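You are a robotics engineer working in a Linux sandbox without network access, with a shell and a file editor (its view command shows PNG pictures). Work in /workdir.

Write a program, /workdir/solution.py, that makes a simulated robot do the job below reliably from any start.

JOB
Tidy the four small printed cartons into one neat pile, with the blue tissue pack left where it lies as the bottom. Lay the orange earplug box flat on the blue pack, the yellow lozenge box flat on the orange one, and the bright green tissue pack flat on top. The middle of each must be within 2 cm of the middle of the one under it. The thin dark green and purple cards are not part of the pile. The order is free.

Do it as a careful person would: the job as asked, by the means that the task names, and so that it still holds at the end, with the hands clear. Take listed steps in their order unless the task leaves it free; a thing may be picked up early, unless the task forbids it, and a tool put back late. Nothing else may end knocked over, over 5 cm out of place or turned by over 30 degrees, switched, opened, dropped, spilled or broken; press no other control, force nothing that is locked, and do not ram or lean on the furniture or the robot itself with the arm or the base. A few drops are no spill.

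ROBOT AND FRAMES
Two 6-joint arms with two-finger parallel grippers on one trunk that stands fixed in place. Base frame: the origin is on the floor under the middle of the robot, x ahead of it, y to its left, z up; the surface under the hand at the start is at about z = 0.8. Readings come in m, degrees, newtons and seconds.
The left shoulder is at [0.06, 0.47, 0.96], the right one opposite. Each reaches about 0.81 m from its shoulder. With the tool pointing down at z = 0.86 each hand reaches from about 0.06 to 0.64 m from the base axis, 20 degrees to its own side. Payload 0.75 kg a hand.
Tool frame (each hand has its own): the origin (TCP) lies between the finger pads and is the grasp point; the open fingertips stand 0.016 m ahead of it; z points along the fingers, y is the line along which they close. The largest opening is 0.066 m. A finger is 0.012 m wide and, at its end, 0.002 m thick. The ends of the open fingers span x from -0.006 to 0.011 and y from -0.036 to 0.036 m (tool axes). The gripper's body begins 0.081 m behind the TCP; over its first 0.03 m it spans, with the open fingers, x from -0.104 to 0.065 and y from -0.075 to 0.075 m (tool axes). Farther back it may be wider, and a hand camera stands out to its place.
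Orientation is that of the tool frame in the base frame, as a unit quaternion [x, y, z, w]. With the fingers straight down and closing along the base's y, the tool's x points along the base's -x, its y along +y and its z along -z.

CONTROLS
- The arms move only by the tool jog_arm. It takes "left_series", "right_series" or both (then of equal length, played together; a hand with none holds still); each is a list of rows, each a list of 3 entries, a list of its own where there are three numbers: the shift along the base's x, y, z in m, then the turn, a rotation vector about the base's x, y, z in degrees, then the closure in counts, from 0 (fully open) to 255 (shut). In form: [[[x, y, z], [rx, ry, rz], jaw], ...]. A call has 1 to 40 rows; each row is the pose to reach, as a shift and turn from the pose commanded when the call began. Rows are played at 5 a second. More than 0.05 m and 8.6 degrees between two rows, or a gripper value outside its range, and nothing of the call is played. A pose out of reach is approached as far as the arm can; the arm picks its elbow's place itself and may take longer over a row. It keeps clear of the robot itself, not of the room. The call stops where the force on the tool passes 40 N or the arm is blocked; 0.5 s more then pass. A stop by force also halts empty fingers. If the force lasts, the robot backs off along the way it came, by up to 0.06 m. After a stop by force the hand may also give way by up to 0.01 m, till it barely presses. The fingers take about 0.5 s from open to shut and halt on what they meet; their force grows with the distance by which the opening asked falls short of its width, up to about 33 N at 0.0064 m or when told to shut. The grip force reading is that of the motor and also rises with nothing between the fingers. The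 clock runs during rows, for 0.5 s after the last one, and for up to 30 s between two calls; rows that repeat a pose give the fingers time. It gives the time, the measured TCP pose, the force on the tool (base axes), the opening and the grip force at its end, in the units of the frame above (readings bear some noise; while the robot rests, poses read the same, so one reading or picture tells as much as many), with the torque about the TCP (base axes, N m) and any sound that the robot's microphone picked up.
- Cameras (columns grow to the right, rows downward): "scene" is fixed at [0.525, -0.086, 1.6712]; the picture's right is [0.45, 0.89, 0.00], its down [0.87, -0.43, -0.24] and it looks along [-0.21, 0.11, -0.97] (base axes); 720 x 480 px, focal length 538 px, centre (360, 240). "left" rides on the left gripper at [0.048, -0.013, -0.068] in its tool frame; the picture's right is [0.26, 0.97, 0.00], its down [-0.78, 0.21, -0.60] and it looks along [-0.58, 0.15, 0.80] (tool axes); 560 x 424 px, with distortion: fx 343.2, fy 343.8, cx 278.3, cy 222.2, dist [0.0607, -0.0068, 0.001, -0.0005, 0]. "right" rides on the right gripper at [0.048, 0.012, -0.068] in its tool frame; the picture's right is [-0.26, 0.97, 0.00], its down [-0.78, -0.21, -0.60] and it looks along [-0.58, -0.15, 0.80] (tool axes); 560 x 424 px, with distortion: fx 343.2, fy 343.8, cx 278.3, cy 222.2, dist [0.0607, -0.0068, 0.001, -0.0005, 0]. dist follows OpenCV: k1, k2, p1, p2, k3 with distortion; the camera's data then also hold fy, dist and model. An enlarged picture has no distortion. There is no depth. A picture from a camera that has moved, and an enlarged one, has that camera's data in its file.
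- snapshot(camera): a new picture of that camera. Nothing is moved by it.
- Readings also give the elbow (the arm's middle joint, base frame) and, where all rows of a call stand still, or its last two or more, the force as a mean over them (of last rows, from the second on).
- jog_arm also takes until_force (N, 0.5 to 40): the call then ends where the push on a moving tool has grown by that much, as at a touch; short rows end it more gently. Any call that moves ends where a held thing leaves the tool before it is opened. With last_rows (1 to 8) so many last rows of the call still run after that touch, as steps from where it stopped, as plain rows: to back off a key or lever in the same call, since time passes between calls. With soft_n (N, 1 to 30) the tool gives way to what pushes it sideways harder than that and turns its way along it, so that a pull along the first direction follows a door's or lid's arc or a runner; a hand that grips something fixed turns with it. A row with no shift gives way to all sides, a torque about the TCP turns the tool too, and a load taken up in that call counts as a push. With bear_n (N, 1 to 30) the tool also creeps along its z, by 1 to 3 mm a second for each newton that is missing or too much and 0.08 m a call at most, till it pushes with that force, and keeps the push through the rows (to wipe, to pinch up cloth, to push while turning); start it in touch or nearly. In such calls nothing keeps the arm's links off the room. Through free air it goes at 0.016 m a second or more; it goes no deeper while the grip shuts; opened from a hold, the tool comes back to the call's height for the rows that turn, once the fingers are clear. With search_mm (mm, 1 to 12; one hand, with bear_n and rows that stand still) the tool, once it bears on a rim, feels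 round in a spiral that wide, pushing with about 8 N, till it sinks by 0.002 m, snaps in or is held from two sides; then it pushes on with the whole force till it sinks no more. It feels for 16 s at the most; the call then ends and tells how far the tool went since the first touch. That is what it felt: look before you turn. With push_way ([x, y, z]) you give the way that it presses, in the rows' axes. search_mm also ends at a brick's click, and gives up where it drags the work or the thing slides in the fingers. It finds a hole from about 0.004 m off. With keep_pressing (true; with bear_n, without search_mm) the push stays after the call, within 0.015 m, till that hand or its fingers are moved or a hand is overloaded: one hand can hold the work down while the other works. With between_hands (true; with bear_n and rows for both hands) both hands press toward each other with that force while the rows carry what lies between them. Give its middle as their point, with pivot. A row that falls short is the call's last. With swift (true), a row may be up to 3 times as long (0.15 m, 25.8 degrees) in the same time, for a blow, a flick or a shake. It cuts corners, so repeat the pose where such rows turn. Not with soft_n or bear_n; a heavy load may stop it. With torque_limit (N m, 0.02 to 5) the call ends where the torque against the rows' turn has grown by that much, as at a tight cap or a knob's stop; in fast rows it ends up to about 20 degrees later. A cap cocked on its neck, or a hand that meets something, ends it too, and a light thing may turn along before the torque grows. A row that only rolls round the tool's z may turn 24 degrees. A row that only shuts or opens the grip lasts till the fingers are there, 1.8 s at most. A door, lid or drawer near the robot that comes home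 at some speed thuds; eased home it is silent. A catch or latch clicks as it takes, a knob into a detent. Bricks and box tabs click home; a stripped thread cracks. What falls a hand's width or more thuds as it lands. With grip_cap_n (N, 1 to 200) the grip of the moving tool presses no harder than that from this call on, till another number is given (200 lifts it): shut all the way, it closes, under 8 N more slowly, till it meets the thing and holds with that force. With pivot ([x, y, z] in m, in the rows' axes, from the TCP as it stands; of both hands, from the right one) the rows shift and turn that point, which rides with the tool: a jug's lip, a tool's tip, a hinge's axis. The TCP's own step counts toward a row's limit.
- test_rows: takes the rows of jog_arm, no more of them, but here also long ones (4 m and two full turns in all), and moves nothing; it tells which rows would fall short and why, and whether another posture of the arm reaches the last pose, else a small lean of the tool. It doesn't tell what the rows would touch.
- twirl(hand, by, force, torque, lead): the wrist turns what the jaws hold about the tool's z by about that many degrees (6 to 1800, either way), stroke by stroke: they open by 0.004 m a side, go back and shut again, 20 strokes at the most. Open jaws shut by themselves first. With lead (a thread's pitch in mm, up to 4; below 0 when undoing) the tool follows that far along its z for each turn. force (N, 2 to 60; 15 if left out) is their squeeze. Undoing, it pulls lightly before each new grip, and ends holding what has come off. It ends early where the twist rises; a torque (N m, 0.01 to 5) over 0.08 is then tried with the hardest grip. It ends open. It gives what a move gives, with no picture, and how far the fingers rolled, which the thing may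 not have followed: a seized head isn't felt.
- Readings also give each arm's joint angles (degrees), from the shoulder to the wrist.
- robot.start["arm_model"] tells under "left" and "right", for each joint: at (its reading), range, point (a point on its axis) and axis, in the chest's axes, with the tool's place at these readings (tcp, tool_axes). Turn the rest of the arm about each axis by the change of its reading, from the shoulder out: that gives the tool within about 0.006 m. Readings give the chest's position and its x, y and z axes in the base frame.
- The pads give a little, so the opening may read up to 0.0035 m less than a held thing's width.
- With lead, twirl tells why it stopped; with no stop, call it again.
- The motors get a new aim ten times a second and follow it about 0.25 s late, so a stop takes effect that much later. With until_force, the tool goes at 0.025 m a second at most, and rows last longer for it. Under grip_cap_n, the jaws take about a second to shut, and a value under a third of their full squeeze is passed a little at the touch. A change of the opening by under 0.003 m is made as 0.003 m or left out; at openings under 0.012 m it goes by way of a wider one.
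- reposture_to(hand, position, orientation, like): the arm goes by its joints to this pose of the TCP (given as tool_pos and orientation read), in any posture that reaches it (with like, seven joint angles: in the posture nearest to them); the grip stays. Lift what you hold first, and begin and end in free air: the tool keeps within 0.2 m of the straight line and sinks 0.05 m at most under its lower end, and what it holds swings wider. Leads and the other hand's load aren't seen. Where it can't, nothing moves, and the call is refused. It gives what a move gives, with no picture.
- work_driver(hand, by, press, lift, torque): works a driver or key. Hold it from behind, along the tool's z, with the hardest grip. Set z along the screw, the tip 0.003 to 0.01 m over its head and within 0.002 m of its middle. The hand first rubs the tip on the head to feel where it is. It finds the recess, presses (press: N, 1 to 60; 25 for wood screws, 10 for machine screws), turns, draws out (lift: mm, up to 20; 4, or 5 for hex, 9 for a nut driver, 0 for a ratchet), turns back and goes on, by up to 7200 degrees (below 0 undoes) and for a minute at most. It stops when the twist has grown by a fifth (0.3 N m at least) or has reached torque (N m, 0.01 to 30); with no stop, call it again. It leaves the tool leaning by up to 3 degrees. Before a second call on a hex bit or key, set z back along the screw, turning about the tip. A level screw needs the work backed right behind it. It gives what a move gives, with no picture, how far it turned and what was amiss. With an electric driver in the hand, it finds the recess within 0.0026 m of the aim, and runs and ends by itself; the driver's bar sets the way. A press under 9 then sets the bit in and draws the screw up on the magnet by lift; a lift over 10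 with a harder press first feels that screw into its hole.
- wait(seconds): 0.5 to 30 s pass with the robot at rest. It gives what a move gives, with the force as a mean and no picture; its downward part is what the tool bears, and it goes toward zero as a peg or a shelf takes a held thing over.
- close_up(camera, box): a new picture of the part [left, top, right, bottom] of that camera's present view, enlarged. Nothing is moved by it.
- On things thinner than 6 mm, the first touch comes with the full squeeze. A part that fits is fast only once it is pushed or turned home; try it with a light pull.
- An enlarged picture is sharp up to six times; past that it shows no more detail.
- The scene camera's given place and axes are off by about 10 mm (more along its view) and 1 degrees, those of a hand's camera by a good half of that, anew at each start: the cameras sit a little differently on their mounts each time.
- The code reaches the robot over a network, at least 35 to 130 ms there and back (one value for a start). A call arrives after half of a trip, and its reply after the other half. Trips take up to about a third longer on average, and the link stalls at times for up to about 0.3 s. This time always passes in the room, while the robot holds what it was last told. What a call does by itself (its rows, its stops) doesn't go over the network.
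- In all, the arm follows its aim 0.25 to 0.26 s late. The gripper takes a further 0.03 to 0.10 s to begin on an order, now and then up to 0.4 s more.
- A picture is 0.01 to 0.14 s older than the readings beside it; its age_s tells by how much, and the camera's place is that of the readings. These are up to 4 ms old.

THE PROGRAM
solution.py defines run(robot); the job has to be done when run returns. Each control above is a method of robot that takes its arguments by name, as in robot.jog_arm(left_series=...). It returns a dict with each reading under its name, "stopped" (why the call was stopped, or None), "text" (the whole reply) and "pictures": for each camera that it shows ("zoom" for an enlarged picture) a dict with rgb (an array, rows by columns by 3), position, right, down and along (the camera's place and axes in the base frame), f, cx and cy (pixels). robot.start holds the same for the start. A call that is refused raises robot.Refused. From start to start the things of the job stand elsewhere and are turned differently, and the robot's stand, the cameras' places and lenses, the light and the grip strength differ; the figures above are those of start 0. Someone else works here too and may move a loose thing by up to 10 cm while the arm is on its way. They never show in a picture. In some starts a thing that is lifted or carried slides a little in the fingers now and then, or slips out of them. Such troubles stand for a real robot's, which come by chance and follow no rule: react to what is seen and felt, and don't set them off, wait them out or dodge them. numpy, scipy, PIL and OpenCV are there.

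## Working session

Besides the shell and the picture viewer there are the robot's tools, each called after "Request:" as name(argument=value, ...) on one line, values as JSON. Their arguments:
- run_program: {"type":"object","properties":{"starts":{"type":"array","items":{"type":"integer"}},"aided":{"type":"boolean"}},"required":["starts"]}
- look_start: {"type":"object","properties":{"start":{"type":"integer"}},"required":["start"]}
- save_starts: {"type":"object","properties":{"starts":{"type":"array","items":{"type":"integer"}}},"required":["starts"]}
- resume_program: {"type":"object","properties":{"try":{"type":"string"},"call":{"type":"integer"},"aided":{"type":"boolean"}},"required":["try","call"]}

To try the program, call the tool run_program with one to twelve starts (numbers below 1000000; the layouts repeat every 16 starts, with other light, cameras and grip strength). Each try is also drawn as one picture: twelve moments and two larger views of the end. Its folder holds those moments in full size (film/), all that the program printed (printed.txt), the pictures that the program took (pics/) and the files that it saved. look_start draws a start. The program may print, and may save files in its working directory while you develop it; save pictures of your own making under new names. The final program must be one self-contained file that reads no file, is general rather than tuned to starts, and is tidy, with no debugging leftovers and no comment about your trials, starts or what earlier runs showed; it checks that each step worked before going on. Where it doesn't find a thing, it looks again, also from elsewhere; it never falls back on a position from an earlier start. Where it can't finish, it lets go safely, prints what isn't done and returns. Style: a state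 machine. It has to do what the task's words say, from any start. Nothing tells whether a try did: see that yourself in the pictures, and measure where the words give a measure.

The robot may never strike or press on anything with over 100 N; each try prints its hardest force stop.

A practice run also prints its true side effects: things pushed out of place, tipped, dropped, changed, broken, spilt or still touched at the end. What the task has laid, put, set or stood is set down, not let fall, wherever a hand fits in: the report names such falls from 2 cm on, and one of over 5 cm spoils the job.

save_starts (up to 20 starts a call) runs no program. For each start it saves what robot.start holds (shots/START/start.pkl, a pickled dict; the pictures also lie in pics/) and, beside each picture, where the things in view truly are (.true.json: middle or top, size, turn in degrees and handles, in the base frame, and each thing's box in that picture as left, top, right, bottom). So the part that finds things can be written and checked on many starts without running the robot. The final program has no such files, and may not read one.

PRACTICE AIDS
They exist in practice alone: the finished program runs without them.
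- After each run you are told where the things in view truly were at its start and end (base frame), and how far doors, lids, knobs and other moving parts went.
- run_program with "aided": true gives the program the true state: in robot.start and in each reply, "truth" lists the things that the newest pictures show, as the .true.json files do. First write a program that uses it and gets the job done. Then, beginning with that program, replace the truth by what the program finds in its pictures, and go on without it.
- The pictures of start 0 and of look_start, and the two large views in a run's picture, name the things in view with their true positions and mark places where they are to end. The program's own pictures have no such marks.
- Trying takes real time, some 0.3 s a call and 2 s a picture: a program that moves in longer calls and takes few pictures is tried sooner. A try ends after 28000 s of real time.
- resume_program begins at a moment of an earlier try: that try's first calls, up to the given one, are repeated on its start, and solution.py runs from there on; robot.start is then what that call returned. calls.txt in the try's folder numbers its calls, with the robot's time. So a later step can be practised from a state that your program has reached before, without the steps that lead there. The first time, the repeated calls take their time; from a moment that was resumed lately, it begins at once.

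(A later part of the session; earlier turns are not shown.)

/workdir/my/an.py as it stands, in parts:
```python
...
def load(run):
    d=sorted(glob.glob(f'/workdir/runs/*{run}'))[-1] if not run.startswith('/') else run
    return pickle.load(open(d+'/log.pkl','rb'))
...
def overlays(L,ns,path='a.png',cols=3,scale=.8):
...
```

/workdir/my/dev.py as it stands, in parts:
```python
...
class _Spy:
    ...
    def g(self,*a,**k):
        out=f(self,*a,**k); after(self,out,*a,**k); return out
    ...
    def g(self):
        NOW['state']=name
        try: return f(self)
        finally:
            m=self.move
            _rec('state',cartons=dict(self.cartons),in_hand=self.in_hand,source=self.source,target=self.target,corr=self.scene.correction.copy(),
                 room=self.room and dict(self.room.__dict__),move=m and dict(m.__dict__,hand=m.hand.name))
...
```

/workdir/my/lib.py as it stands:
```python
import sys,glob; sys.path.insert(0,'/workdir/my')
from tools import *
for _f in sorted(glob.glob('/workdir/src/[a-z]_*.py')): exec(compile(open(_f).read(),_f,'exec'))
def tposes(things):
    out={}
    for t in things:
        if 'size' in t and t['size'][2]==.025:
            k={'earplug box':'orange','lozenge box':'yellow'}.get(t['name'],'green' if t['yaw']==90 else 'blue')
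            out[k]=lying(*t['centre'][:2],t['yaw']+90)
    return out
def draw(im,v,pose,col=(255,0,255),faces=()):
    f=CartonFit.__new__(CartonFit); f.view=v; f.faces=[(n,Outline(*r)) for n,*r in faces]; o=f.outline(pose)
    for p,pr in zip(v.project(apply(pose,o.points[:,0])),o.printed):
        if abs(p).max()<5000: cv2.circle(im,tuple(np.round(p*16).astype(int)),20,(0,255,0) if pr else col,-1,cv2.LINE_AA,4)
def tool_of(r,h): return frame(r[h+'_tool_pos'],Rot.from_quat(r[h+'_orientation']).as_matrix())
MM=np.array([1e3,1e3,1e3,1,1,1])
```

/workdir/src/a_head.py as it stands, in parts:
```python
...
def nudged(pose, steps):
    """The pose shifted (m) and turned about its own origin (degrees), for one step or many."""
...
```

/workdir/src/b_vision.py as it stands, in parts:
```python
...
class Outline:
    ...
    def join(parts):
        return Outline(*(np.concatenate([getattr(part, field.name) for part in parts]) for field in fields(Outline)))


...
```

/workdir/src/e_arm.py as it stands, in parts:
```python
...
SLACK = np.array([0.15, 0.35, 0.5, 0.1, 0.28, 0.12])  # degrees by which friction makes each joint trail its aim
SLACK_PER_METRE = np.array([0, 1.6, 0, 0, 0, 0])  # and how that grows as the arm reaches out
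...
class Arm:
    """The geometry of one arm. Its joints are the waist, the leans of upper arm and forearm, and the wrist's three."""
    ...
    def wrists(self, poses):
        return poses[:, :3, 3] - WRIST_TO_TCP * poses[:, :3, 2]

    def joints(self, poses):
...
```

```bash
cd /workdir/my; echo ---2; python an.py 011_start2 0 45 near,survey,state,look; echo ---4; python an.py 011_start4 50 70 near,survey,state,look; echo ---5;  python an.py 011_start5 85 100 near,survey,state,look; echo ---8; python an.py 011_start8 66 110 survey,state,look,follow
```

```text
---2
  9 survey  b(0.485 -0.042 0.813 h89 t0.0) o(0.350 -0.224 0.813 h-0 t0.0) y(0.344 0.145 0.813 h180 t0.0) g(0.376 -0.139 0.813 h-180 t0.0)
 10 align   near d [-0.8 1.3 1.5 -0.2 0.1 0.2] sup 0.86 seen 1.00 prn 0.00 fill 0.79 cov 1.00
 13 align   look l ms 0.65 (0.350 0.147 0.903 h-0 t10.9)
 13 align   near d [27.4 -13.4 -2.7 -0.3 -0.2 -7.6] sup 0.74 seen 0.52 prn 0.10 fill 0.39 cov 1.00
 13 align   corr [ 0.027 -0.013  0.   ] None
 17 survey  b(0.512 -0.055 0.813 h89 t0.0) o(0.377 -0.237 0.813 h-0 t0.0) y(0.404 0.090 0.813 h178 t0.0) g(0.403 -0.152 0.813 h-180 t0.0)
 18 plan    near d [-1.1 2.5 2.2 -0.1 0.2 0.2] sup 0.85 seen 1.00 prn 0.00 fill 0.68 cov 1.00
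 19 plan    near d [-0.8 1.5 0.3 -0.1 0.0 -0.5] sup 0.93 seen 0.91 prn 0.00 fill 0.68 cov 1.00
 19 plan    corr [ 0.027 -0.013  0.   ] ('orange', 'blue', 'right', 'p20', 'c0.1')
 23 sight_  look r ms 0.86 (0.514 -0.069 0.879 h-91 t19.9)
 23 sight_  near d [-32.7 1.9 -6.0 -0.7 -2.0 -1.4] sup 0.59 seen 0.57 prn 0.11 fill -0.15 cov 0.83
 23 sight_  near d [-2.2 26.9 -8.2 -1.5 -1.9 -1.3] sup 0.91 seen 0.82 prn 0.68 fill 0.38 cov 1.00
 23 sight_  near d [-2.3 1.3 4.0 -4.8 2.2 1.3] sup 0.58 seen 1.00 prn 0.00 fill -0.44 cov 1.00
 30 survey  b(0.512 -0.055 0.813 h89 t0.0) o(0.377 -0.237 0.813 h-0 t0.0) y(0.404 0.090 0.813 h178 t0.0) g(0.403 -0.152 0.813 h-180 t0.0)
 31 plan    near d [-1.1 2.5 2.2 -0.1 0.2 0.2] sup 0.85 seen 1.00 prn 0.00 fill 0.68 cov 1.00
 32 plan    near d [-0.8 1.5 0.4 -0.1 0.0 -0.5] sup 0.93 seen 0.91 prn 0.00 fill 0.68 cov 1.00
 32 plan    corr [ 0.027 -0.013  0.   ] ('orange', 'blue', 'right', 'p20', 'c0.1')
 37 sight_  look r ms 0.87 (0.513 -0.069 0.884 h-91 t19.8)
 37 sight_  near d [-32.3 2.6 -6.1 -1.3 -1.8 -1.3] sup 0.63 seen 0.59 prn 0.08 fill -0.11 cov 0.83
 37 sight_  near d [-2.3 26.2 -8.2 -1.6 -2.0 -1.3] sup 0.91 seen 0.86 prn 0.69 fill 0.39 cov 1.00
 37 sight_  near d [-2.1 -2.5 4.6 -4.7 2.3 0.9] sup 0.57 seen 1.00 prn 0.00 fill -0.43 cov 1.00
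 44 survey  b(0.512 -0.055 0.813 h89 t0.0) o(0.377 -0.237 0.813 h180 t0.0) y(0.404 0.090 0.813 h178 t0.0) g(0.403 -0.152 0.813 h-180 t0.0)
 45 plan    near d [-1.1 2.5 2.2 -0.1 0.2 0.2] sup 0.85 seen 1.00 prn 0.00 fill 0.68 cov 1.00
---4
 59 releas  look l ms 0.74 (0.549 0.133 0.896 h-137 t27.2)
 59 releas  near d [-4.0 5.0 -0.3 3.7 3.7 -2.4] sup 0.74 seen 0.88 prn 0.53 fill 0.59 cov 1.00
 64 survey  b(0.327 -0.338 0.813 h1 t0.0) o(0.563 0.154 0.813 h42 t0.0) y(0.400 0.210 0.813 h1 t0.0) g(0.400 0.052 0.813 h0 t0.0)
 64 plan    corr [0.002 0.005 0.   ] ('orange', None, 'left', 'p30', 'c66.4')
---5
 92 releas  look r ms 0.86 (0.491 0.016 0.898 h-80 t46.0)
 92 releas  near d [-0.1 -1.4 -4.4 -1.0 0.2 5.0] sup 0.80 seen 0.75 prn 0.44 fill 0.78 cov 1.00
 96 survey  b(0.349 -0.337 0.813 h89 t0.0) o(0.484 0.061 0.813 h103 t0.0) y(0.618 0.114 0.813 h1 t0.0) g(0.386 -0.113 0.813 h-180 t0.0)
 96 plan    corr [-0.015  0.007  0.   ] ('orange', 'blue', 'right', 'p35', 'c72.3')
---8
 66 sight_  look r ms 0.82 (0.428 -0.132 0.891 h-114 t55.3)
 67 sight_  move r 2 err [-0.2 -0.5 -0.1 -0.2 0.4 -0.2] z 0.8899 F [-10.3  -5.3   5. ]
 68 sight_  look r ms 0.82 (0.446 -0.126 0.890 h-121 t57.9)
 72 recove  move r 5 err [1.8 3.4 16.0 1.4 -1.1 -0.1] z 0.9302 F [ 8.9  8.4 -7. ]
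 73 recove  move r 1 err [-1.4 1.0 -1.5 -0.2 -0.2 0.8] z 0.9407 F [ -1.4   1.2 -10.4]
 82 park    move r 33 err [-4.2 -2.3 1.9 0.3 -0.8 0.1] z 0.9519 F [1.7 0.6 6.4]
 84 survey  b(0.446 -0.099 0.813 h65 t0.0) o(0.447 -0.095 0.838 h66 t0.0) y(0.487 0.075 0.813 h-0 t0.0) g(0.324 -0.116 0.813 h-179 t0.0)
 86 plan    corr [ 0.005 -0.018  0.   ] ('yellow', 'orange', 'right', 'p55', 'c3.1')
 89 sight_  move r 19 err [-1.4 1.8 0.5 0.2 0.2 0.1] z 0.8895 F [-1.7  1.   5.8]
 90 sight_  look r ms 0.82 (0.427 -0.134 0.889 h-114 t55.1)
 91 sight_  move r 2 err [0.5 0.2 -0.4 -0.1 -0.1 -0.0] z 0.8896 F [-9.5 -4.6  5.3]
 92 sight_  look r ms 0.82 (0.447 -0.125 0.890 h-120 t58.2)
 96 recove  move r 6 err [-2.8 -1.5 9.1 0.7 -0.7 0.0] z 0.9523 F [10.7  7.8 -6.2]
 97 recove  move r 1 err [-1.2 0.3 -1.1 -0.4 -0.5 0.3] z 0.9632 F [  6.   -5.1 -10.4]
104 park    move r 34 err [-0.6 -1.7 1.9 -0.2 -0.6 -0.3] z 0.9519 F [-0.4 -0.1  6.5]
106 survey  b(0.446 -0.099 0.813 h65 t0.0) o(0.447 -0.095 0.838 h66 t0.0) y(0.487 0.075 0.813 h-0 t0.0) g(0.324 -0.116 0.813 h-179 t0.0)
108 plan    corr [ 0.005 -0.018  0.   ] ('yellow', 'orange', 'right', 'p55', 'c3.1')
```

View /workdir/runs/011_start1/film.png

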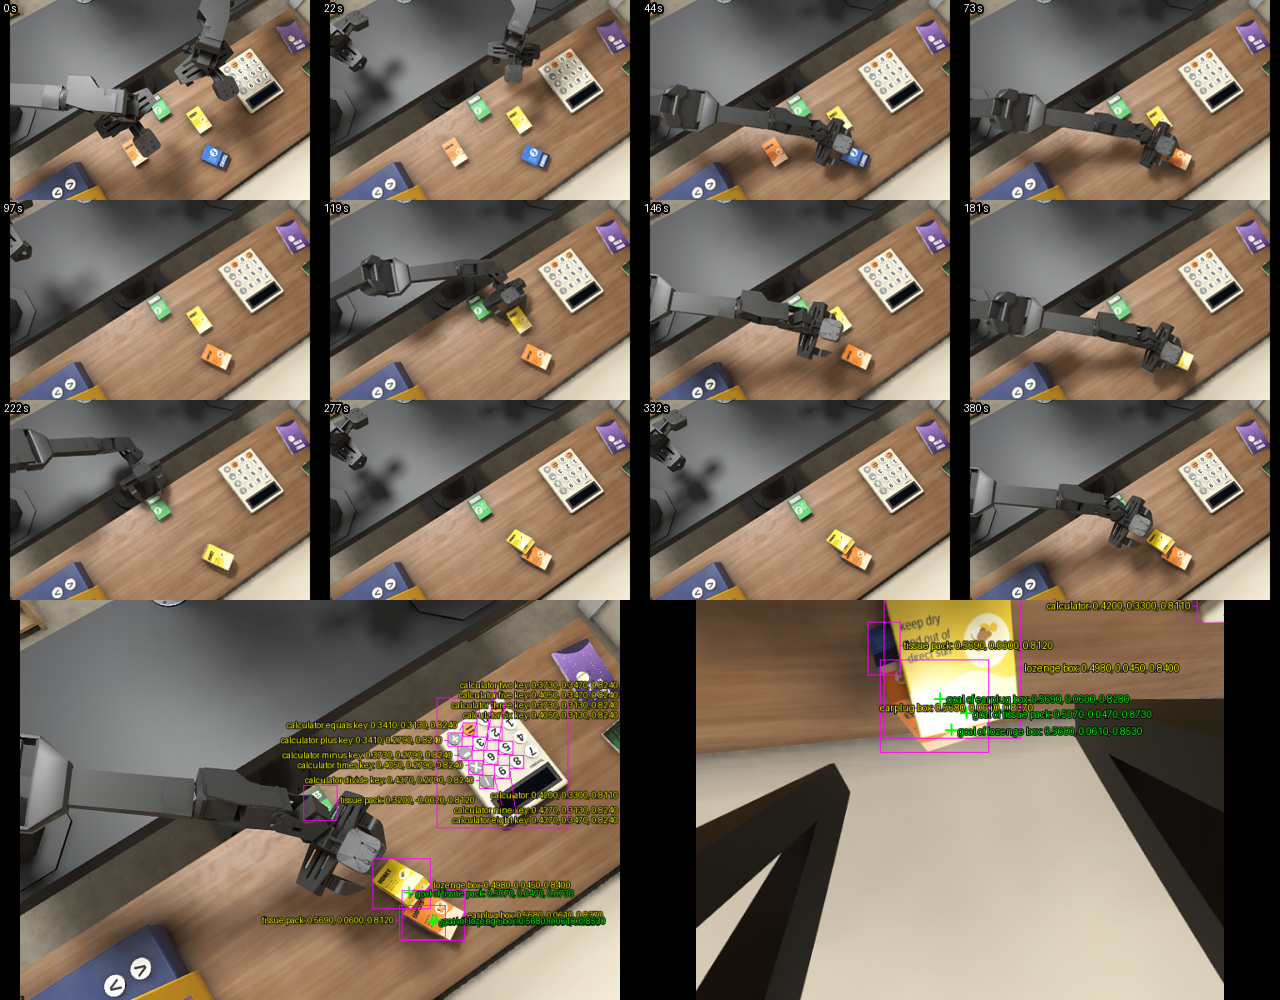

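```bash
cd /workdir/my; python an.py 011_start1 68 90 near,follow,state,look;  python an.py 011_start1 150 250 near,survey,follow,state,look
```

```text
 68 releas  move r 1 err [-0.1 -0.2 -0.7 -0.1 -0.1 0.2] z 0.8878 F [-0.1 -0.7 -8.2]
 69 releas  look r ms 0.89 (0.519 0.035 0.888 h-153 t59.3)
 69 releas  near d [0.8 0.1 1.7 0.9 -1.5 -0.9] sup 0.69 seen 0.75 prn 0.37 fill 0.73 cov 1.00
 74 park    move r 34 err [0.6 -0.8 1.9 0.1 0.5 0.1] z 0.9519 F [0.3 0.5 7.2]
 76 survey  near d [-0.2 0.3 0.0 0.0 0.0 -0.1] sup 0.51 seen 0.23 prn 0.00 fill -1.00 cov 1.00
 76 survey  near d [1.5 0.7 0.1 0.0 -0.0 0.2] sup 0.57 seen 0.43 prn 0.00 fill -1.00 cov 1.00
 77 plan    near d [0.6 -0.2 -0.2 0.2 0.0 -0.1] sup 0.91 seen 1.00 prn 0.00 fill 0.72 cov 1.00
 78 plan    near d [0.6 0.2 -2.1 0.1 0.0 -0.3] sup 0.94 seen 1.00 prn 0.00 fill 0.67 cov 1.00
 78 plan    corr [ 0.01  -0.006  0.   ] ('yellow', 'orange', 'right', 'p50', 'c2.6')
 82 sight_  move r 26 err [0.5 -1.3 -1.7 -0.4 -0.0 -0.5] z 0.8913 F [3.3 3.2 5.1]
 83 sight_  look r ms 0.89 (0.524 0.034 0.891 h-149 t49.8)
 83 sight_  near d [3.1 1.4 -3.1 1.9 -0.1 -1.7] sup 0.70 seen 0.75 prn 0.37 fill 0.76 cov 1.00
 84 sight_  move r 1 err [-1.9 2.8 -0.5 0.2 -0.1 0.4] z 0.8822 F [-7.9 -9.   4.5]
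 85 sight_  move r 1 err [0.8 -0.8 -1.5 -0.2 -0.1 -0.1] z 0.8812 F [11.1 15.4 -3.2]
 86 sight_  look r ms 0.89 (0.533 0.040 0.881 h-152 t51.1)
 86 sight_  near d [-0.2 -0.1 -0.3 0.2 0.4 -0.1] sup 0.67 seen 0.77 prn 0.40 fill 0.70 cov 1.00
 87 approa  move r 8 err [0.3 -0.3 6.5 -0.7 -1.1 0.1] z 0.8766 F [-0.9 -4.6  3.7]
 88 approa  move r 1 err [-0.4 -0.5 -1.4 -0.3 0.0 0.1] z 0.8687 F [-0.3  5.3  5.2]
 89 approa  look r ms 0.89 (0.382 0.085 0.869 h174 t50.1)
 89 approa  near d [3.7 -0.6 -2.7 1.6 -1.2 -1.9] sup 0.83 seen 0.75 prn 0.46 fill 0.71 cov 1.00
 90 approa  move r 2 err [-0.0 0.8 0.1 0.2 -0.3 -0.2] z 0.8512 F [ -8.8 -24.5   4. ]
150 releas  move r 1 err [-0.3 0.7 0.7 -0.2 0.3 0.2] z 0.9091 F [ 2.3  2.7 -8.1]
151 releas  look r ms 0.89 (0.528 0.033 0.909 h-159 t52.0)
151 releas  near d [1.4 0.4 0.5 -0.5 0.9 0.4] sup 0.68 seen 0.80 prn 0.48 fill 0.57 cov 1.00
155 park    move r 26 err [0.7 0.2 2.2 -0.1 -0.2 0.4] z 0.9522 F [0.5 0.7 7.6]
157 survey  near d [1.6 0.5 0.1 0.0 -0.0 -0.1] sup 0.92 seen 0.20 prn 0.00 fill 0.29 cov 1.00
157 survey  near d [0.2 0.8 0.1 0.0 0.0 -0.6] sup 0.92 seen 0.20 prn 0.00 fill 0.28 cov 1.00
158 survey  near d [0.1 0.6 0.0 0.0 0.0 -0.2] sup 0.49 seen 0.14 prn 0.00 fill -0.99 cov 1.00
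158 survey  near d [0.1 0.6 0.0 0.0 0.0 -0.2] sup 0.49 seen 0.14 prn 0.00 fill -0.99 cov 1.00
158 survey  b(0.569 0.062 0.813 h32 t0.0) o(0.567 0.062 0.838 h31 t0.0) y(0.569 0.061 0.863 h32 t0.0) g(0.315 -0.004 0.813 h0 t0.0)
159 plan    near d [-0.6 0.3 -1.0 0.1 0.0 -0.1] sup 0.76 seen 1.00 prn 0.00 fill 0.47 cov 1.00
160 plan    near d [0.8 0.2 -1.1 -0.0 0.0 -0.3] sup 0.89 seen 1.00 prn 0.00 fill 0.75 cov 1.00
160 plan    corr [ 0.01  -0.006  0.   ] ('green', 'yellow', 'right', 'p55', 'c1.1')
164 sight_  move r 29 err [2.8 -2.1 -2.2 -0.1 0.0 -0.5] z 0.9118 F [1.8 3.2 6.1]
165 sight_  look r ms 0.89 (0.533 0.036 0.912 h-149 t54.9)
165 sight_  near d [3.6 2.7 -3.0 2.0 -0.1 -1.3] sup 0.67 seen 0.73 prn 0.38 fill 0.69 cov 1.00
166 sight_  move r 1 err [-1.7 -0.3 -0.5 -0.2 0.2 -0.0] z 0.9040 F [-11.8 -16.7   3.3]
167 sight_  move r 1 err [-0.0 2.2 0.7 0.2 -0.3 0.2] z 0.9052 F [-12.4 -16.4   3.9]
168 sight_  move r 1 err [-0.5 0.2 -2.9 -0.1 -0.1 0.0] z 0.9016 F [ 6.8 10.6 -5. ]
169 sight_  move r 1 err [0.1 1.1 1.2 -0.1 -0.1 0.0] z 0.9057 F [-1.8 -1.4 -7.2]
170 sight_  look r ms 0.89 (0.541 0.045 0.906 h-152 t56.1)
170 sight_  near d [-0.7 -0.5 0.1 0.3 0.9 -0.2] sup 0.63 seen 0.73 prn 0.39 fill 0.55 cov 1.00
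172 approa  move r 12 err [1.1 -0.4 4.5 -0.5 -1.1 -0.2] z 0.8685 F [-0.1  3.6  4.9]
173 approa  move r 1 err [-1.7 -0.1 -2.1 -0.2 0.3 0.5] z 0.8619 F [0.2 5.5 2.4]
174 approa  look r ms 0.89 (0.268 -0.004 0.862 h-179 t54.7)
174 approa  near d [6.1 1.2 -2.9 1.9 -1.4 -1.6] sup 0.82 seen 0.75 prn 0.36 fill 0.35 cov 1.00
175 approa  move r 2 err [0.1 1.2 3.3 0.6 -0.1 -0.1] z 0.8486 F [ -2.9 -14.6   5.2]
176 approa  move r 1 err [0.4 0.7 1.0 0.2 -0.3 -0.2] z 0.8463 F [0.4 2.6 4.7]
177 approa  look r ms 0.89 (0.280 -0.002 0.846 h175 t56.6)
177 approa  near d [0.0 -0.3 0.1 0.0 0.0 0.3] sup 0.69 seen 0.84 prn 0.22 fill 0.32 cov 1.00
178 approa  move r 2 err [0.1 -1.5 1.1 -0.1 0.1 0.1] z 0.8355 F [-0.8 -2.   4.3]
179 approa  move r 1 err [0.1 -1.3 -1.1 -0.3 0.1 0.1] z 0.8333 F [ -3.6 -14.6   5. ]
180 approa  look r ms 0.89 (0.296 -0.004 0.833 h177 t56.2)
180 approa  near d [-0.3 -0.0 0.1 -0.2 0.1 0.1] sup 0.62 seen 0.84 prn 0.43 fill 0.45 cov 1.00
181 approa  move r 4 err [0.2 1.6 1.2 0.1 -0.1 -0.1] z 0.8218 F [ -2.5 -10.    5.5]
183 grasp   move r 3 err [0.4 -3.2 -2.2 -0.4 -0.4 -0.5] z 0.8383 F [ 4.  16.1 -9. ]
184 grasp   look r ms 0.89 (0.318 -0.004 0.838 h176 t56.6)
184 grasp   near d [-0.4 -0.3 -2.1 -0.6 -1.2 -0.3] sup 0.89 seen 0.32 prn 0.38 fill 0.77 cov 1.00
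187 carry   move r 20 err [0.1 -0.7 -3.2 0.1 0.3 0.6] z 0.9107 F [-17.9 -21.8   0.2]
188 carry   look r ms 0.89 (0.570 0.061 0.911 h-153 t54.1)
188 carry   near d [11.0 -0.3 7.9 1.2 -5.8 0.5] sup 0.65 seen 0.48 prn 0.25 fill -0.55 cov 1.00
189 set_do  move r 1 err [2.6 1.6 2.4 0.3 -0.1 -0.2] z 0.9073 F [-4.2 -6.   2.9]
190 set_do  move r 1 err [-0.4 0.1 0.4 0.1 -0.3 -0.0] z 0.9053 F [19.4 24.1 -0.7]
191 set_do  look r ms 0.89 (0.570 0.062 0.905 h-153 t54.6)
191 set_do  near d [10.5 -0.6 6.5 0.4 0.3 0.3] sup 0.50 seen 0.45 prn 0.15 fill -0.55 cov 1.00
192 set_do  move r 1 err [-1.4 -0.5 1.0 0.1 -0.2 0.5] z 0.9043 F [16.2 21.4  4.3]
193 set_do  move r 1 err [-0.1 -0.2 2.1 0.0 -0.0 -0.3] z 0.9044 F [ -8.1 -11.7   6.5]
194 set_do  move r 1 err [0.1 0.4 2.0 0.1 0.0 -0.0] z 0.9044 F [-14.1 -19.9   7.4]
195 set_do  move r 1 err [0.1 0.1 2.0 0.1 0.0 -0.1] z 0.9044 F [-3.3 -3.4  9. ]
196 set_do  move r 1 err [0.2 0.4 1.7 0.0 -0.1 0.0] z 0.9041 F [-12.9 -18.6   8.7]
197 set_do  move r 1 err [0.2 0.4 1.9 0.1 -0.1 -0.1] z 0.9040 F [-4.9 -7.3 10.5]
198 set_do  move r 1 err [0.1 0.6 1.8 0.3 -0.2 0.1] z 0.9038 F [ 3.7  3.7 11.9]
199 set_do  move r 1 err [0.0 0.3 1.7 0.0 -0.1 0.0] z 0.9035 F [-2.4 -3.1 10.7]
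200 set_do  move r 1 err [0.1 0.5 1.5 0.1 -0.1 0.2] z 0.9030 F [ 2.7  3.9 11.1]
203 recove  move r 19 err [-2.1 -2.6 2.7 -0.0 -0.6 -0.4] z 0.8419 F [-0.1 -1.4  6.1]
204 recove  move r 1 err [0.6 0.7 -2.1 -0.1 0.1 0.4] z 0.8391 F [ -2.7 -15.    4.9]
205 recove  move r 1 err [0.2 -0.8 -1.3 -0.3 0.2 -0.1] z 0.8399 F [ 1.  -2.2 -6.5]
206 recove  look r ms 0.89 (0.319 -0.004 0.840 h176 t54.8)
206 recove  near d [-5.8 -0.9 1.3 -0.7 -6.9 -0.5] sup 0.27 seen 0.70 prn 0.01 fill -0.33 cov 0.93
207 recove  move r 1 err [0.0 0.8 2.3 0.6 -0.1 -0.2] z 0.8402 F [0.5 3.8 2.9]
208 recove  move r 1 err [-0.2 0.2 0.8 -0.1 -0.0 0.1] z 0.8390 F [-2.7 -8.8  5.4]
209 recove  move r 1 err [0.2 0.2 2.0 -0.1 -0.0 0.1] z 0.8390 F [-3.1 -8.8  5.3]
210 recove  move r 1 err [0.5 0.6 1.1 0.1 -0.3 0.0] z 0.8381 F [-1.5 -4.3  6.1]
211 recove  move r 1 err [0.5 -0.1 -0.2 0.1 -0.1 0.1] z 0.8359 F [-1.2 -7.7  5.6]
212 recove  move r 1 err [0.1 -0.5 0.3 -0.0 0.1 -0.2] z 0.8342 F [ -1.8 -10.5   6.4]
213 recove  move r 1 err [-0.3 -0.1 -1.1 -0.2 0.0 -0.1] z 0.8311 F [ -3.5 -14.6   7. ]
214 recove  move r 1 err [0.6 2.8 0.1 0.9 -0.0 0.3] z 0.8292 F [-1.5 -5.1  5. ]
215 recove  move r 1 err [-0.2 -0.2 1.9 -0.1 0.0 -0.1] z 0.8291 F [ -1.7 -10.8   6.4]
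216 recove  move r 1 err [0.0 0.2 1.7 -0.2 -0.2 0.0] z 0.8288 F [ -2.7 -11.5   8.5]
218 recove  move r 5 err [-0.0 -2.9 -2.1 -0.5 0.1 -0.1] z 0.8512 F [ 4.3 16.4 -9.1]
219 recove  move r 1 err [-0.3 -1.2 -0.5 -0.4 0.0 -0.1] z 0.8627 F [ 1.1 -0.1 -8.6]
222 park    move r 23 err [-2.6 2.8 4.7 0.6 0.6 -0.0] z 0.9547 F [ 1.5 -0.4  6.8]
224 survey  near d [-0.3 0.2 0.0 -0.0 0.0 -1.1] sup 0.59 seen 0.18 prn 0.00 fill -0.46 cov 1.00
224 survey  near d [0.3 -0.5 -0.0 -0.0 -0.0 0.0] sup 0.68 seen 0.25 prn 0.00 fill -0.59 cov 1.00
224 survey  b(0.569 0.062 0.813 h32 t0.0) o(0.566 0.062 0.838 h29 t0.0) y(0.499 0.044 0.863 h22 t0.0) g(0.316 -0.000 0.813 h-0 t0.0)
225 plan    near d [1.4 0.4 0.1 -0.0 -0.0 0.2] sup 0.39 seen 1.00 prn 0.00 fill 0.40 cov 1.00
225 plan    corr [ 0.01  -0.006  0.   ] ('yellow', None, 'right', 'p40', 'c0.5')
228 approa  move r 21 err [-1.3 3.9 -5.9 -0.4 0.0 -0.1] z 0.9190 F [-12.9 -20.6  -1.6]
229 approa  move r 1 err [-0.1 0.2 -7.5 -0.7 0.5 -0.1] z 0.9174 F [13.2 24.  -1.4]
230 approa  move r 1 err [0.5 0.7 5.8 0.4 -0.3 -0.2] z 0.9307 F [10.2 17.  -3. ]
231 approa  move r 1 err [-0.4 -3.0 -5.3 -0.3 0.2 0.2] z 0.9196 F [-4.8 -8.4 -1.7]
232 approa  move r 1 err [-0.8 0.9 3.9 0.3 -0.1 0.1] z 0.9288 F [-12.  -18.7  -2.9]
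233 approa  look r ms 0.89 (0.467 0.033 0.929 h-158 t40.2)
233 approa  near d [-6.3 -2.7 -4.1 -1.2 -3.8 0.8] sup 0.46 seen 0.59 prn 0.07 fill 0.26 cov 1.00
233 approa  near d [1.2 0.9 -0.8 4.5 4.0 1.2] sup 0.57 seen 0.57 prn 0.01 fill 0.29 cov 1.00
234 approa  move r 2 err [0.8 0.6 4.7 -0.1 -0.4 -0.2] z 0.9137 F [12.8 21.5 -2.4]
235 approa  move r 1 err [-1.0 -0.1 -1.0 0.2 0.2 0.0] z 0.9080 F [ 3.6  6.7 -0.9]
236 approa  look r ms 0.89 (0.459 0.023 0.908 h-162 t38.3)
236 approa  near d [2.6 -1.8 -1.0 1.5 -1.5 3.0] sup 0.51 seen 0.79 prn 0.06 fill 0.08 cov 1.00
236 approa  near d [-21.4 7.6 -7.0 -1.3 2.8 -12.7] sup 0.39 seen 0.38 prn 0.11 fill 0.26 cov 0.77
237 approa  move r 2 err [0.3 0.2 0.9 0.0 0.1 -0.0] z 0.8925 F [0.4 2.6 3.8]
238 approa  look r ms 0.89 (0.474 0.027 0.892 h-159 t40.3)
238 approa  near d [-1.1 -2.5 -1.8 2.3 -3.8 3.2] sup 0.44 seen 0.73 prn 0.05 fill -0.00 cov 1.00
238 approa  near d [-46.8 -3.7 -8.3 0.9 2.9 -2.7] sup 0.55 seen 0.10 prn 0.01 fill -0.04 cov 0.37
240 recove  move r 5 err [-0.1 -1.6 0.5 -0.1 -0.1 -0.3] z 0.9305 F [12.7 16.4 -3.7]
241 recove  move r 1 err [-0.2 1.6 0.1 0.2 0.0 0.3] z 0.9426 F [ 0.4 -1.8 -8.3]
244 park    move r 20 err [-0.6 4.6 1.2 0.4 -0.3 0.3] z 0.9512 F [-1.9 12.5 -0.4]
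246 survey  near d [-0.3 0.2 0.0 -0.0 0.0 -1.2] sup 0.59 seen 0.18 prn 0.00 fill -0.56 cov 1.00
246 survey  near d [-0.2 0.2 0.0 -0.0 0.0 -1.2] sup 0.57 seen 0.20 prn 0.00 fill -0.58 cov 1.00
246 survey  b(0.569 0.062 0.813 h32 t0.0) o(0.566 0.062 0.838 h29 t0.0) y(0.499 0.044 0.863 h22 t0.0) g(0.316 -0.000 0.813 h-0 t0.0)
247 plan    near d [1.3 0.4 0.1 -0.0 -0.0 0.3] sup 0.39 seen 1.00 prn 0.00 fill 0.40 cov 1.00
247 plan    corr [ 0.01  -0.006  0.   ] ('yellow', None, 'right', 'p40', 'c0.5')
250 approa  move r 21 err [-0.7 2.4 -7.3 -0.7 -0.3 -0.0] z 0.9176 F [-12.6 -20.3  -0.4]
```

```bash
cd /workdir/my; python an.py 011_start1 pic 180 184 188 191 206 233
```

```text
(no output)
```

View /workdir/my/a.png

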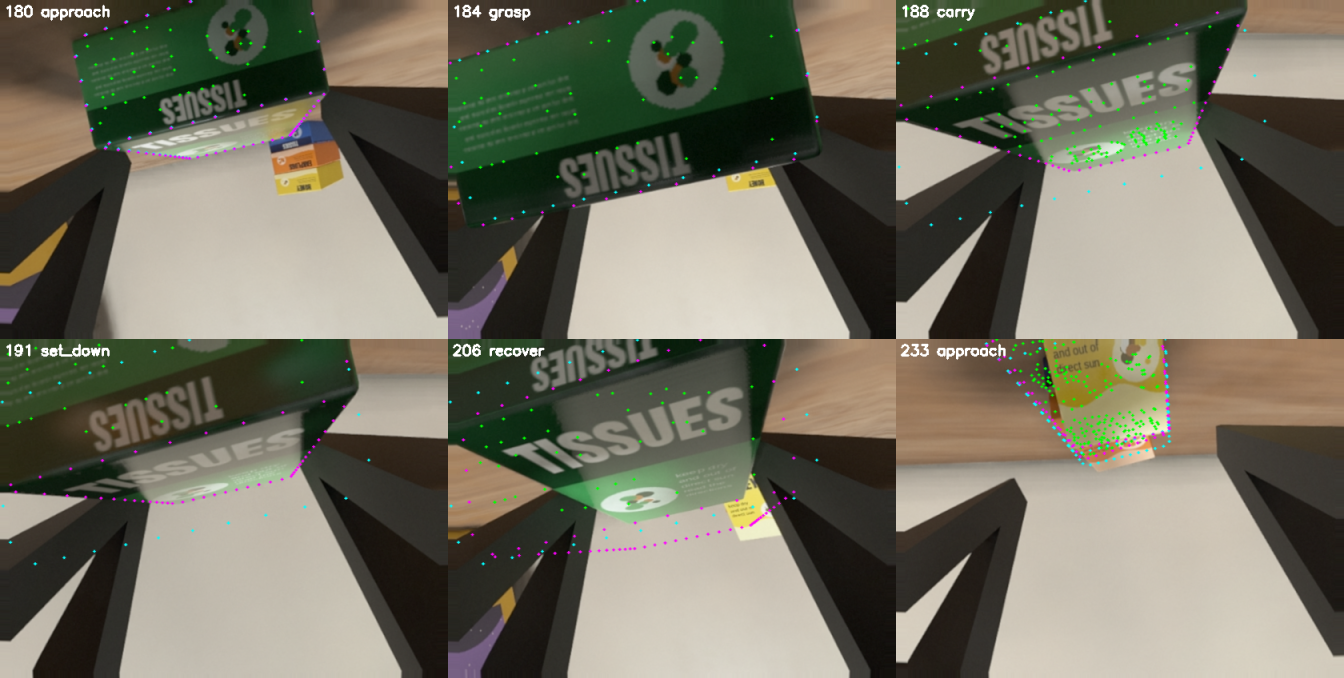

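```bash
cd /workdir/my; cat > q.py <<'EOF'
from an import *
L=load(sys.argv[1]); lo,hi=map(int,sys.argv[2:4]); h=sys.argv[4]
for e in L:
    if e['kind']=='call' and lo<=e['n']<=hi:
        r=e['reply']; s=''
        if h+'_tool_pos' in r: T=tool_of(r,h); s='tcp %s w %.4f gf %.1f'%(T[:3,3].round(4),r[h+'_grip_width'],r[h+'_grip_force'])
        if e['pics'] or r.get('stopped') or 'all' in sys.argv:
            print(e['n'],e['state'][:6],e['name'][:4],'t%.1f'%e['t'],s,r.get('stopped') or '',r.get('sound',''),'|',' '.join('%s%s y%.0f'%(t['name'][:3],np.round(t['centre'],3),t['yaw']) for t in e['truth']) if e['pics'] else '')
EOF
python q.py 011_start1 176 234 right; python q.py 011_start1 94 106 right all; python - <<'EOF'
from an import *
L=load('011_start1')
e=[e for e in L if e['kind']=='call' and e['n']==188][0]; print(e['truth'][0]); 
e=[e for e in L if e['kind']=='call' and e['n']==187][0]; print(e['reply'].keys())
EOF
```

```text
177 approa snap t221.6    | ear[0.569 0.061 0.837] y121 tis[0.57  0.062 0.812] y-58 loz[0.57  0.06  0.862] y121 tis[ 0.319 -0.005  0.812] y90
180 approa snap t224.1    | ear[0.569 0.061 0.837] y121 tis[0.57  0.062 0.812] y-58 loz[0.57  0.06  0.862] y121 tis[ 0.319 -0.005  0.812] y90
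184 grasp snap t229.4    | ear[0.569 0.061 0.837] y121 tis[0.57  0.062 0.812] y-58 loz[0.57  0.06  0.862] y121 tis[ 0.319 -0.006  0.83 ] y90
188 carry snap t236.3    | ear[0.569 0.061 0.837] y121 tis[0.571 0.062 0.812] y-58 loz[0.573 0.061 0.862] y124 tis[0.571 0.059 0.891] y122
191 set_do snap t238.5    | ear[0.568 0.06  0.837] y121 tis[0.569 0.061 0.812] y-58 loz[0.571 0.06  0.862] y124 tis[0.57  0.06  0.887] y121
206 recove snap t255.6    | ear[0.568 0.061 0.837] y118 tis[0.569 0.06  0.812] y-60 loz[0.498 0.045 0.84 ] y106 tis[ 0.321 -0.006  0.822] y90
223 survey snap t276.9    | ear[0.568 0.061 0.837] y118 tis[0.569 0.06  0.812] y-60 loz[0.498 0.045 0.84 ] y106 tis[ 0.32  -0.002  0.812] y90
224 survey clos t276.9    | ear[0.568 0.061 0.837] y118 tis[0.569 0.06  0.812] y-60 loz[0.498 0.045 0.84 ] y106 tis[ 0.32  -0.002  0.812] y90
225 plan clos t276.9    | ear[0.568 0.061 0.837] y118 tis[0.569 0.06  0.812] y-60 loz[0.498 0.045 0.84 ] y106 tis[ 0.32  -0.002  0.812] y90
233 approa snap t289.4    | ear[0.568 0.061 0.837] y118 tis[0.569 0.06  0.812] y-60 loz[0.498 0.045 0.84 ] y106 tis[ 0.32  -0.002  0.812] y90
94 approa jog_ t121.1 tcp [0.4232 0.0874 0.8234] w 0.0660 gf 0.0   | 
95 grasp jog_ t123.1 tcp [0.4239 0.088  0.822 ] w 0.0517 gf 6.9   | 
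96 grasp jog_ t125.3 tcp [0.4242 0.0858 0.8446] w 0.0350 gf 0.1 stopped in row 4 (right hand): the held thing left the tool; the commanded pose is now the measured one  | 
97 recove jog_ t126.7 tcp [0.4248 0.0863 0.8476] w 0.0660 gf 0.0   | 
98 recove jog_ t128.6 tcp [0.383  0.0811 0.8554] w 0.0660 gf 0.1   | 
99 recove jog_ t129.7 tcp [0.3838 0.0833 0.8696] w 0.0660 gf 0.1   | 
100 park jog_ t132.3 tcp [ 0.2542 -0.0289  0.9109] w 0.0660 gf 0.0   | 
101 park jog_ t134.4 tcp [ 0.1272 -0.1465  0.9333] w 0.0660 gf 0.1   | 
102 park jog_ t136.6 tcp [-0.0004 -0.2574  0.9522] w 0.0660 gf 0.1   | 
103 survey snap t136.6    | ear[0.568 0.06  0.837] y121 tis[0.57  0.062 0.812] y-59 loz[0.436 0.086 0.812] y90 tis[ 0.319 -0.005  0.812] y90
104 survey clos t136.6    | ear[0.568 0.06  0.837] y121 tis[0.57  0.062 0.812] y-59 loz[0.436 0.086 0.812] y90 tis[ 0.319 -0.005  0.812] y90
105 plan clos t136.6    | ear[0.568 0.06  0.837] y121 tis[0.57  0.062 0.812] y-59 loz[0.436 0.086 0.812] y90 tis[ 0.319 -0.005  0.812] y90
106 plan clos t136.6    | ear[0.568 0.06  0.837] y121 tis[0.57  0.062 0.812] y-59 loz[0.436 0.086 0.812] y90 tis[ 0.319 -0.005  0.812] y90
{'name': 'earplug box', 'centre': [0.569, 0.061, 0.837], 'size': [0.052, 0.085, 0.025], 'yaw': 121.0, 'tilt': 0, 'foot_top_z': [0.825, 0.85]}
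dict_keys(['stopped', 't', 'left_tool_pos', 'left_orientation', 'left_wrist_force', 'left_wrist_torque', 'left_grip_width', 'left_grip_force', 'left_joint angles', 'left_elbow', 'right_tool_pos', 'right_orientation', 'right_wrist_force', 'right_wrist_torque', 'right_grip_width', 'right_grip_force', 'right_joint angles', 'right_elbow', "right joints allow a turn about the tool's z of", 'chest position', 'chest axes'])
```

```bash
cd /workdir/my; sed -i "s/'%s%s y%.0f'%(t\['name'\]\[:3\],np.round(t\['centre'\],3),t\['yaw'\])/'%s%s y%.0f t%s'%(t['name'][:3],np.round(t['centre'],3),t['yaw'],t.get('tilt'))/" q.py; python q.py 011_start1 183 206 right all | cut -c1-260 | awk 'NR<=12 || NR>=18'
```

```text
183 grasp jog_ t229.4 tcp [ 0.3179 -0.004   0.8383] w 0.0511 gf 7.5   | 
184 grasp snap t229.4    | ear[0.569 0.061 0.837] y121 t0 tis[0.57  0.062 0.812] y-58 t0 loz[0.57  0.06  0.862] y121 t0 tis[ 0.319 -0.006  0.83 ] y90 t0
185 carry jog_ t232.0 tcp [0.3504 0.0082 0.9148] w 0.0511 gf 6.9   | 
186 carry jog_ t234.2 tcp [0.4678 0.0373 0.9116] w 0.0511 gf 6.5   | 
187 carry jog_ t236.3 tcp [0.5701 0.0609 0.9107] w 0.0511 gf 6.9   | 
188 carry snap t236.3    | ear[0.569 0.061 0.837] y121 t0 tis[0.571 0.062 0.812] y-58 t0 loz[0.573 0.061 0.862] y124 t0 tis[0.571 0.059 0.891] y122 t5
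189 set_do jog_ t237.6 tcp [0.5726 0.0632 0.9073] w 0.0511 gf 7.6   | 
190 set_do jog_ t238.5 tcp [0.5696 0.0617 0.9053] w 0.0511 gf 7.3   | 
191 set_do snap t238.5    | ear[0.568 0.06  0.837] y121 t0 tis[0.569 0.061 0.812] y-58 t0 loz[0.571 0.06  0.862] y124 t0 tis[0.57  0.06  0.887] y121 t0
192 set_do jog_ t239.7 tcp [0.5682 0.0612 0.9043] w 0.0511 gf 7.0   | 
193 set_do jog_ t240.7 tcp [0.5681 0.061  0.9044] w 0.0511 gf 7.6   | 
194 set_do jog_ t241.6 tcp [0.5682 0.0614 0.9044] w 0.0511 gf 7.3   | 
200 set_do jog_ t247.4 tcp [0.5689 0.0637 0.903 ] w 0.0511 gf 7.2   | 
201 recove jog_ t249.8 tcp [0.4864 0.0379 0.8984] w 0.0511 gf 7.4   | 
202 recove jog_ t251.8 tcp [0.3836 0.0151 0.8796] w 0.0511 gf 6.9   | 
203 recove jog_ t253.7 tcp [ 0.3163 -0.0053  0.8419] w 0.0511 gf 7.4   | 
204 recove jog_ t254.7 tcp [ 0.319  -0.002   0.8391] w 0.0511 gf 7.0   | 
205 recove jog_ t255.6 tcp [ 0.3186 -0.0035  0.8399] w 0.0508 gf 7.1   | 
206 recove snap t255.6    | ear[0.568 0.061 0.837] y118 t0 tis[0.569 0.06  0.812] y-60 t0 loz[0.498 0.045 0.84 ] y106 t49 tis[ 0.321 -0.006  0.822] y90 t12
```

```bash
cd /workdir/my; cat > multi.py <<'EOF'
from an import *
import an
def many(items,cols=3,scale=.8):
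    out=[]; g=an.grid; an.grid=lambda ims,*a:out.extend(ims)
    for run,n in items: overlays(load(run),[n])
    an.grid=g; g(out,cols,'a.png',scale)
if __name__=='__main__': many([(a.split(':')[0],int(n)) for a in sys.argv[1:] for n in a.split(':')[1].split(',')])
EOF
for r in 010_start0 010_start6 011_start{1,2,3,4,5,7,8}; do python an.py $r 8 22 near,look | grep align | tail -n +2 | sed "s/^/$r /"; done; python multi.py 010_start0:15 011_start2:13,23 011_start4:59 011_start5:92 011_start1:177
```

```text
010_start0  15 align   look l ms 0.70 (0.449 0.133 0.900 h-1 t10.3)
010_start0  15 align   near d [-15.5 -19.7 -10.2 -1.3 -0.4 -0.7] sup 0.77 seen 0.93 prn 0.19 fill 0.14 cov 1.00
010_start6  14 align   look l ms 0.77 (0.387 0.004 0.901 h118 t9.7)
010_start6  14 align   near d [-0.5 -8.2 -0.2 -1.5 -1.4 1.5] sup 1.01 seen 0.62 prn 0.65 fill 0.64 cov 1.00
011_start1  14 align   look l ms 0.74 (0.416 0.095 0.901 h180 t10.1)
011_start1  14 align   near d [8.7 -8.4 -4.3 -1.6 0.6 2.2] sup 0.86 seen 0.89 prn 0.52 fill 0.79 cov 1.00
011_start2  13 align   look l ms 0.65 (0.350 0.147 0.903 h-0 t10.9)
011_start2  13 align   near d [27.4 -13.4 -2.7 -0.3 -0.2 -7.6] sup 0.74 seen 0.52 prn 0.10 fill 0.39 cov 1.00
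011_start3  14 align   look l ms 0.75 (0.324 0.145 0.902 h180 t10.5)
011_start3  14 align   near d [-21.9 -9.9 -1.8 -1.2 0.3 -0.9] sup 0.90 seen 0.54 prn 0.45 fill 0.65 cov 1.00
011_start4  15 align   look l ms 0.69 (0.317 -0.034 0.900 h-179 t10.3)
011_start4  15 align   near d [3.9 5.7 -5.0 0.8 -1.2 -4.2] sup 0.77 seen 0.89 prn 0.48 fill 0.67 cov 1.00
011_start5  14 align   look l ms 0.82 (0.494 0.070 0.899 h97 t19.7)
011_start5  14 align   near d [-14.9 1.7 6.0 -3.9 -0.1 3.6] sup 1.03 seen 0.55 prn 0.67 fill 0.59 cov 1.00
011_start7  14 align   look l ms 0.84 (0.432 0.055 0.900 h-179 t9.9)
011_start7  14 align   near d [-2.1 -16.9 -4.5 2.4 -2.7 -0.5] sup 1.03 seen 0.59 prn 0.69 fill 0.80 cov 1.00
011_start8  14 align   look r ms 0.73 (0.437 -0.089 0.903 h-115 t9.8)
011_start8  14 align   near d [-0.8 -17.2 -2.1 0.6 3.9 -1.7] sup 0.91 seen 0.55 prn 0.68 fill 0.48 cov 1.00
```

View /workdir/my/a.png

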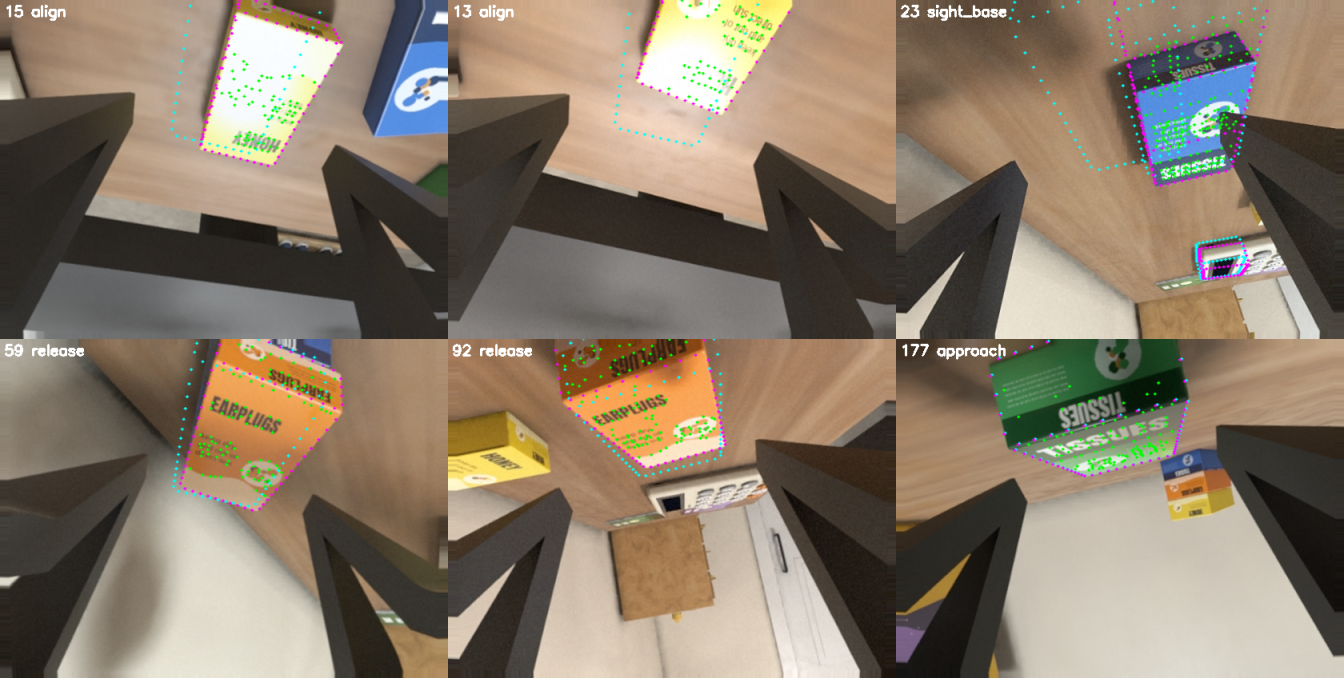

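```bash
cd /workdir; for d in runs/01*; do echo $d $(stat -c %y $d/log.pkl | cut -c12-19) $(stat -c %y $d/film.png | cut -c12-19); done; python -c "import mujoco" 2>&1; cd my; cat > t_fric3.py <<'EOF'
from an import *
rows=[]
for run in sorted(glob.glob('/workdir/runs/01*')):
    L=load(run); prev=None
    for e in L:
        if e['kind']!='call' or e['name']!='jog_arm': continue
        r=e['reply']; h='left' if 'left_series' in e['args'] else 'right'
        if prev is not None and not prev['stopped'] and not r['stopped']:
            arm=Arm(np.array([0.06,0.47*(1 if h=='left' else -1),0.96]))
            A,B=tool_of(prev,h),tool_of(r,h); S=e['args'][h+'_series']; st=np.r_[S[-1][0],S[-1][1]]
            q=arm.joints(np.array([A,B,nudged(A,st)]))
            w=arm.wrists(A[None])[0]-arm.shoulder
            rows.append((run[-3:]+h[0],e['state'],len(S),q[2]-q[0],q[1]-q[0],np.hypot(*w[:2]),np.hypot(*(A[:2,3]-arm.shoulder[:2])),q[0]))
        prev=r
# dead band seen at a reversal: command minus motion, where the joint did move both times
import collections
for j in range(6):
    out=[]
    last={}
    for key,state,n,cmd,mov,reach,tr,q in rows:
        if key in last and n<=3 and state not in('set_down','recover','grasp','release'):
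            pm=last[key][j]
            if abs(pm)>0.15 and abs(mov[j])>0.1 and pm*mov[j]<0: out.append((reach,tr,abs(cmd[j])-abs(mov[j]),key))
        last[key]=mov
    a=np.array([o[:3] for o in out]); 
    print('joint',j,len(a),'model 2*slack at .3/.55: %.2f %.2f'%tuple(2*(SLACK[j]+SLACK_PER_METRE[j]*x) for x in(.3,.55)))
    for lo,hi in((0,.3),(.3,.4),(.4,.5),(.5,.62)):
        m=(a[:,0]>=lo)&(a[:,0]<hi)
        if m.sum()>2: print('   reach',lo,hi,m.sum(),np.percentile(a[m,2],(5,25,50,75,95)).round(2))
    if j in(1,2):
        d=collections.defaultdict(list)
        for o in out: d[o[3]].append(o[2]/(2*(SLACK[j]+SLACK_PER_METRE[j]*o[0])))
        print('   ratio by run/hand',{k:(round(np.median(v),2),round(np.std(v),2),len(v)) for k,v in d.items() if len(v)>3})
EOF
python t_fric3.py | sed 's/np.float64//g'
```

```text
runs/010_start0 05:08:52 00:00:00
runs/010_start6 05:08:33 00:00:00
runs/011_start1 05:23:34 00:00:00
runs/011_start2 05:17:16 00:00:00
runs/011_start3 05:19:10 00:00:00
runs/011_start4 05:16:32 00:00:00
runs/011_start5 05:17:17 00:00:00
runs/011_start7 05:19:05 00:00:00
runs/011_start8 05:17:45 00:00:00
joint 0 45 model 2*slack at .3/.55: 0.30 0.30
   reach 0 0.3 4 [0.16 0.2  0.24 0.32 0.49]
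   reach 0.3 0.4 5 [0.07 0.15 0.19 0.25 0.28]
   reach 0.4 0.5 8 [0.12 0.28 0.34 0.36 0.43]
   reach 0.5 0.62 28 [0.02 0.12 0.18 0.28 0.34]
joint 1 24 model 2*slack at .3/.55: 1.66 2.46
   reach 0 0.3 5 [0.89 1.05 1.28 1.46 1.47]
   reach 0.4 0.5 8 [-0.16 -0.02  0.12  2.04  2.36]
   reach 0.5 0.62 9 [0.31 2.19 2.4  2.5  2.66]
   ratio by run/hand {'rt0l': ((1.03), (0.43), 4)}
joint 2 61 model 2*slack at .3/.55: 1.00 1.00
   reach 0.4 0.5 15 [0.26 0.57 0.73 0.81 1.01]
   reach 0.5 0.62 44 [-1.04  0.18  0.48  0.73  1.26]
   ratio by run/hand {'rt0l': ((0.68), (0.23), 5), 'rt6l': ((0.46), (0.14), 5), 'rt6r': ((0.96), (0.19), 4), 'rt1r': ((0.58), (0.63), 23), 'rt5r': ((0.54), (0.79), 6), 'rt7r': ((-0.12), (0.52), 7)}
joint 3 78 model 2*slack at .3/.55: 0.20 0.20
   reach 0 0.3 5 [0.07 0.11 0.19 0.26 0.28]
   reach 0.4 0.5 15 [-0.29 -0.02  0.05  0.2   0.37]
   reach 0.5 0.62 56 [-0.93 -0.19  0.03  0.15  0.5 ]
joint 4 81 model 2*slack at .3/.55: 0.56 0.56
   reach 0 0.3 7 [0.2  0.32 0.38 0.56 0.62]
   reach 0.3 0.4 7 [-0.08  0.18  0.2   0.27  0.52]
   reach 0.4 0.5 16 [-0.23  0.1   0.32  0.54  0.6 ]
   reach 0.5 0.62 51 [-0.47 -0.03  0.25  0.38  0.58]
joint 5 77 model 2*slack at .3/.55: 0.24 0.24
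   reach 0 0.3 5 [-0.05  0.15  0.47  0.58  0.65]
   reach 0.3 0.4 4 [-0.22 -0.15 -0.02  0.18  0.46]
   reach 0.4 0.5 16 [-0.22  0.01  0.07  0.31  0.51]
   reach 0.5 0.62 52 [-1.15 -0.27 -0.02  0.13  0.71]
```

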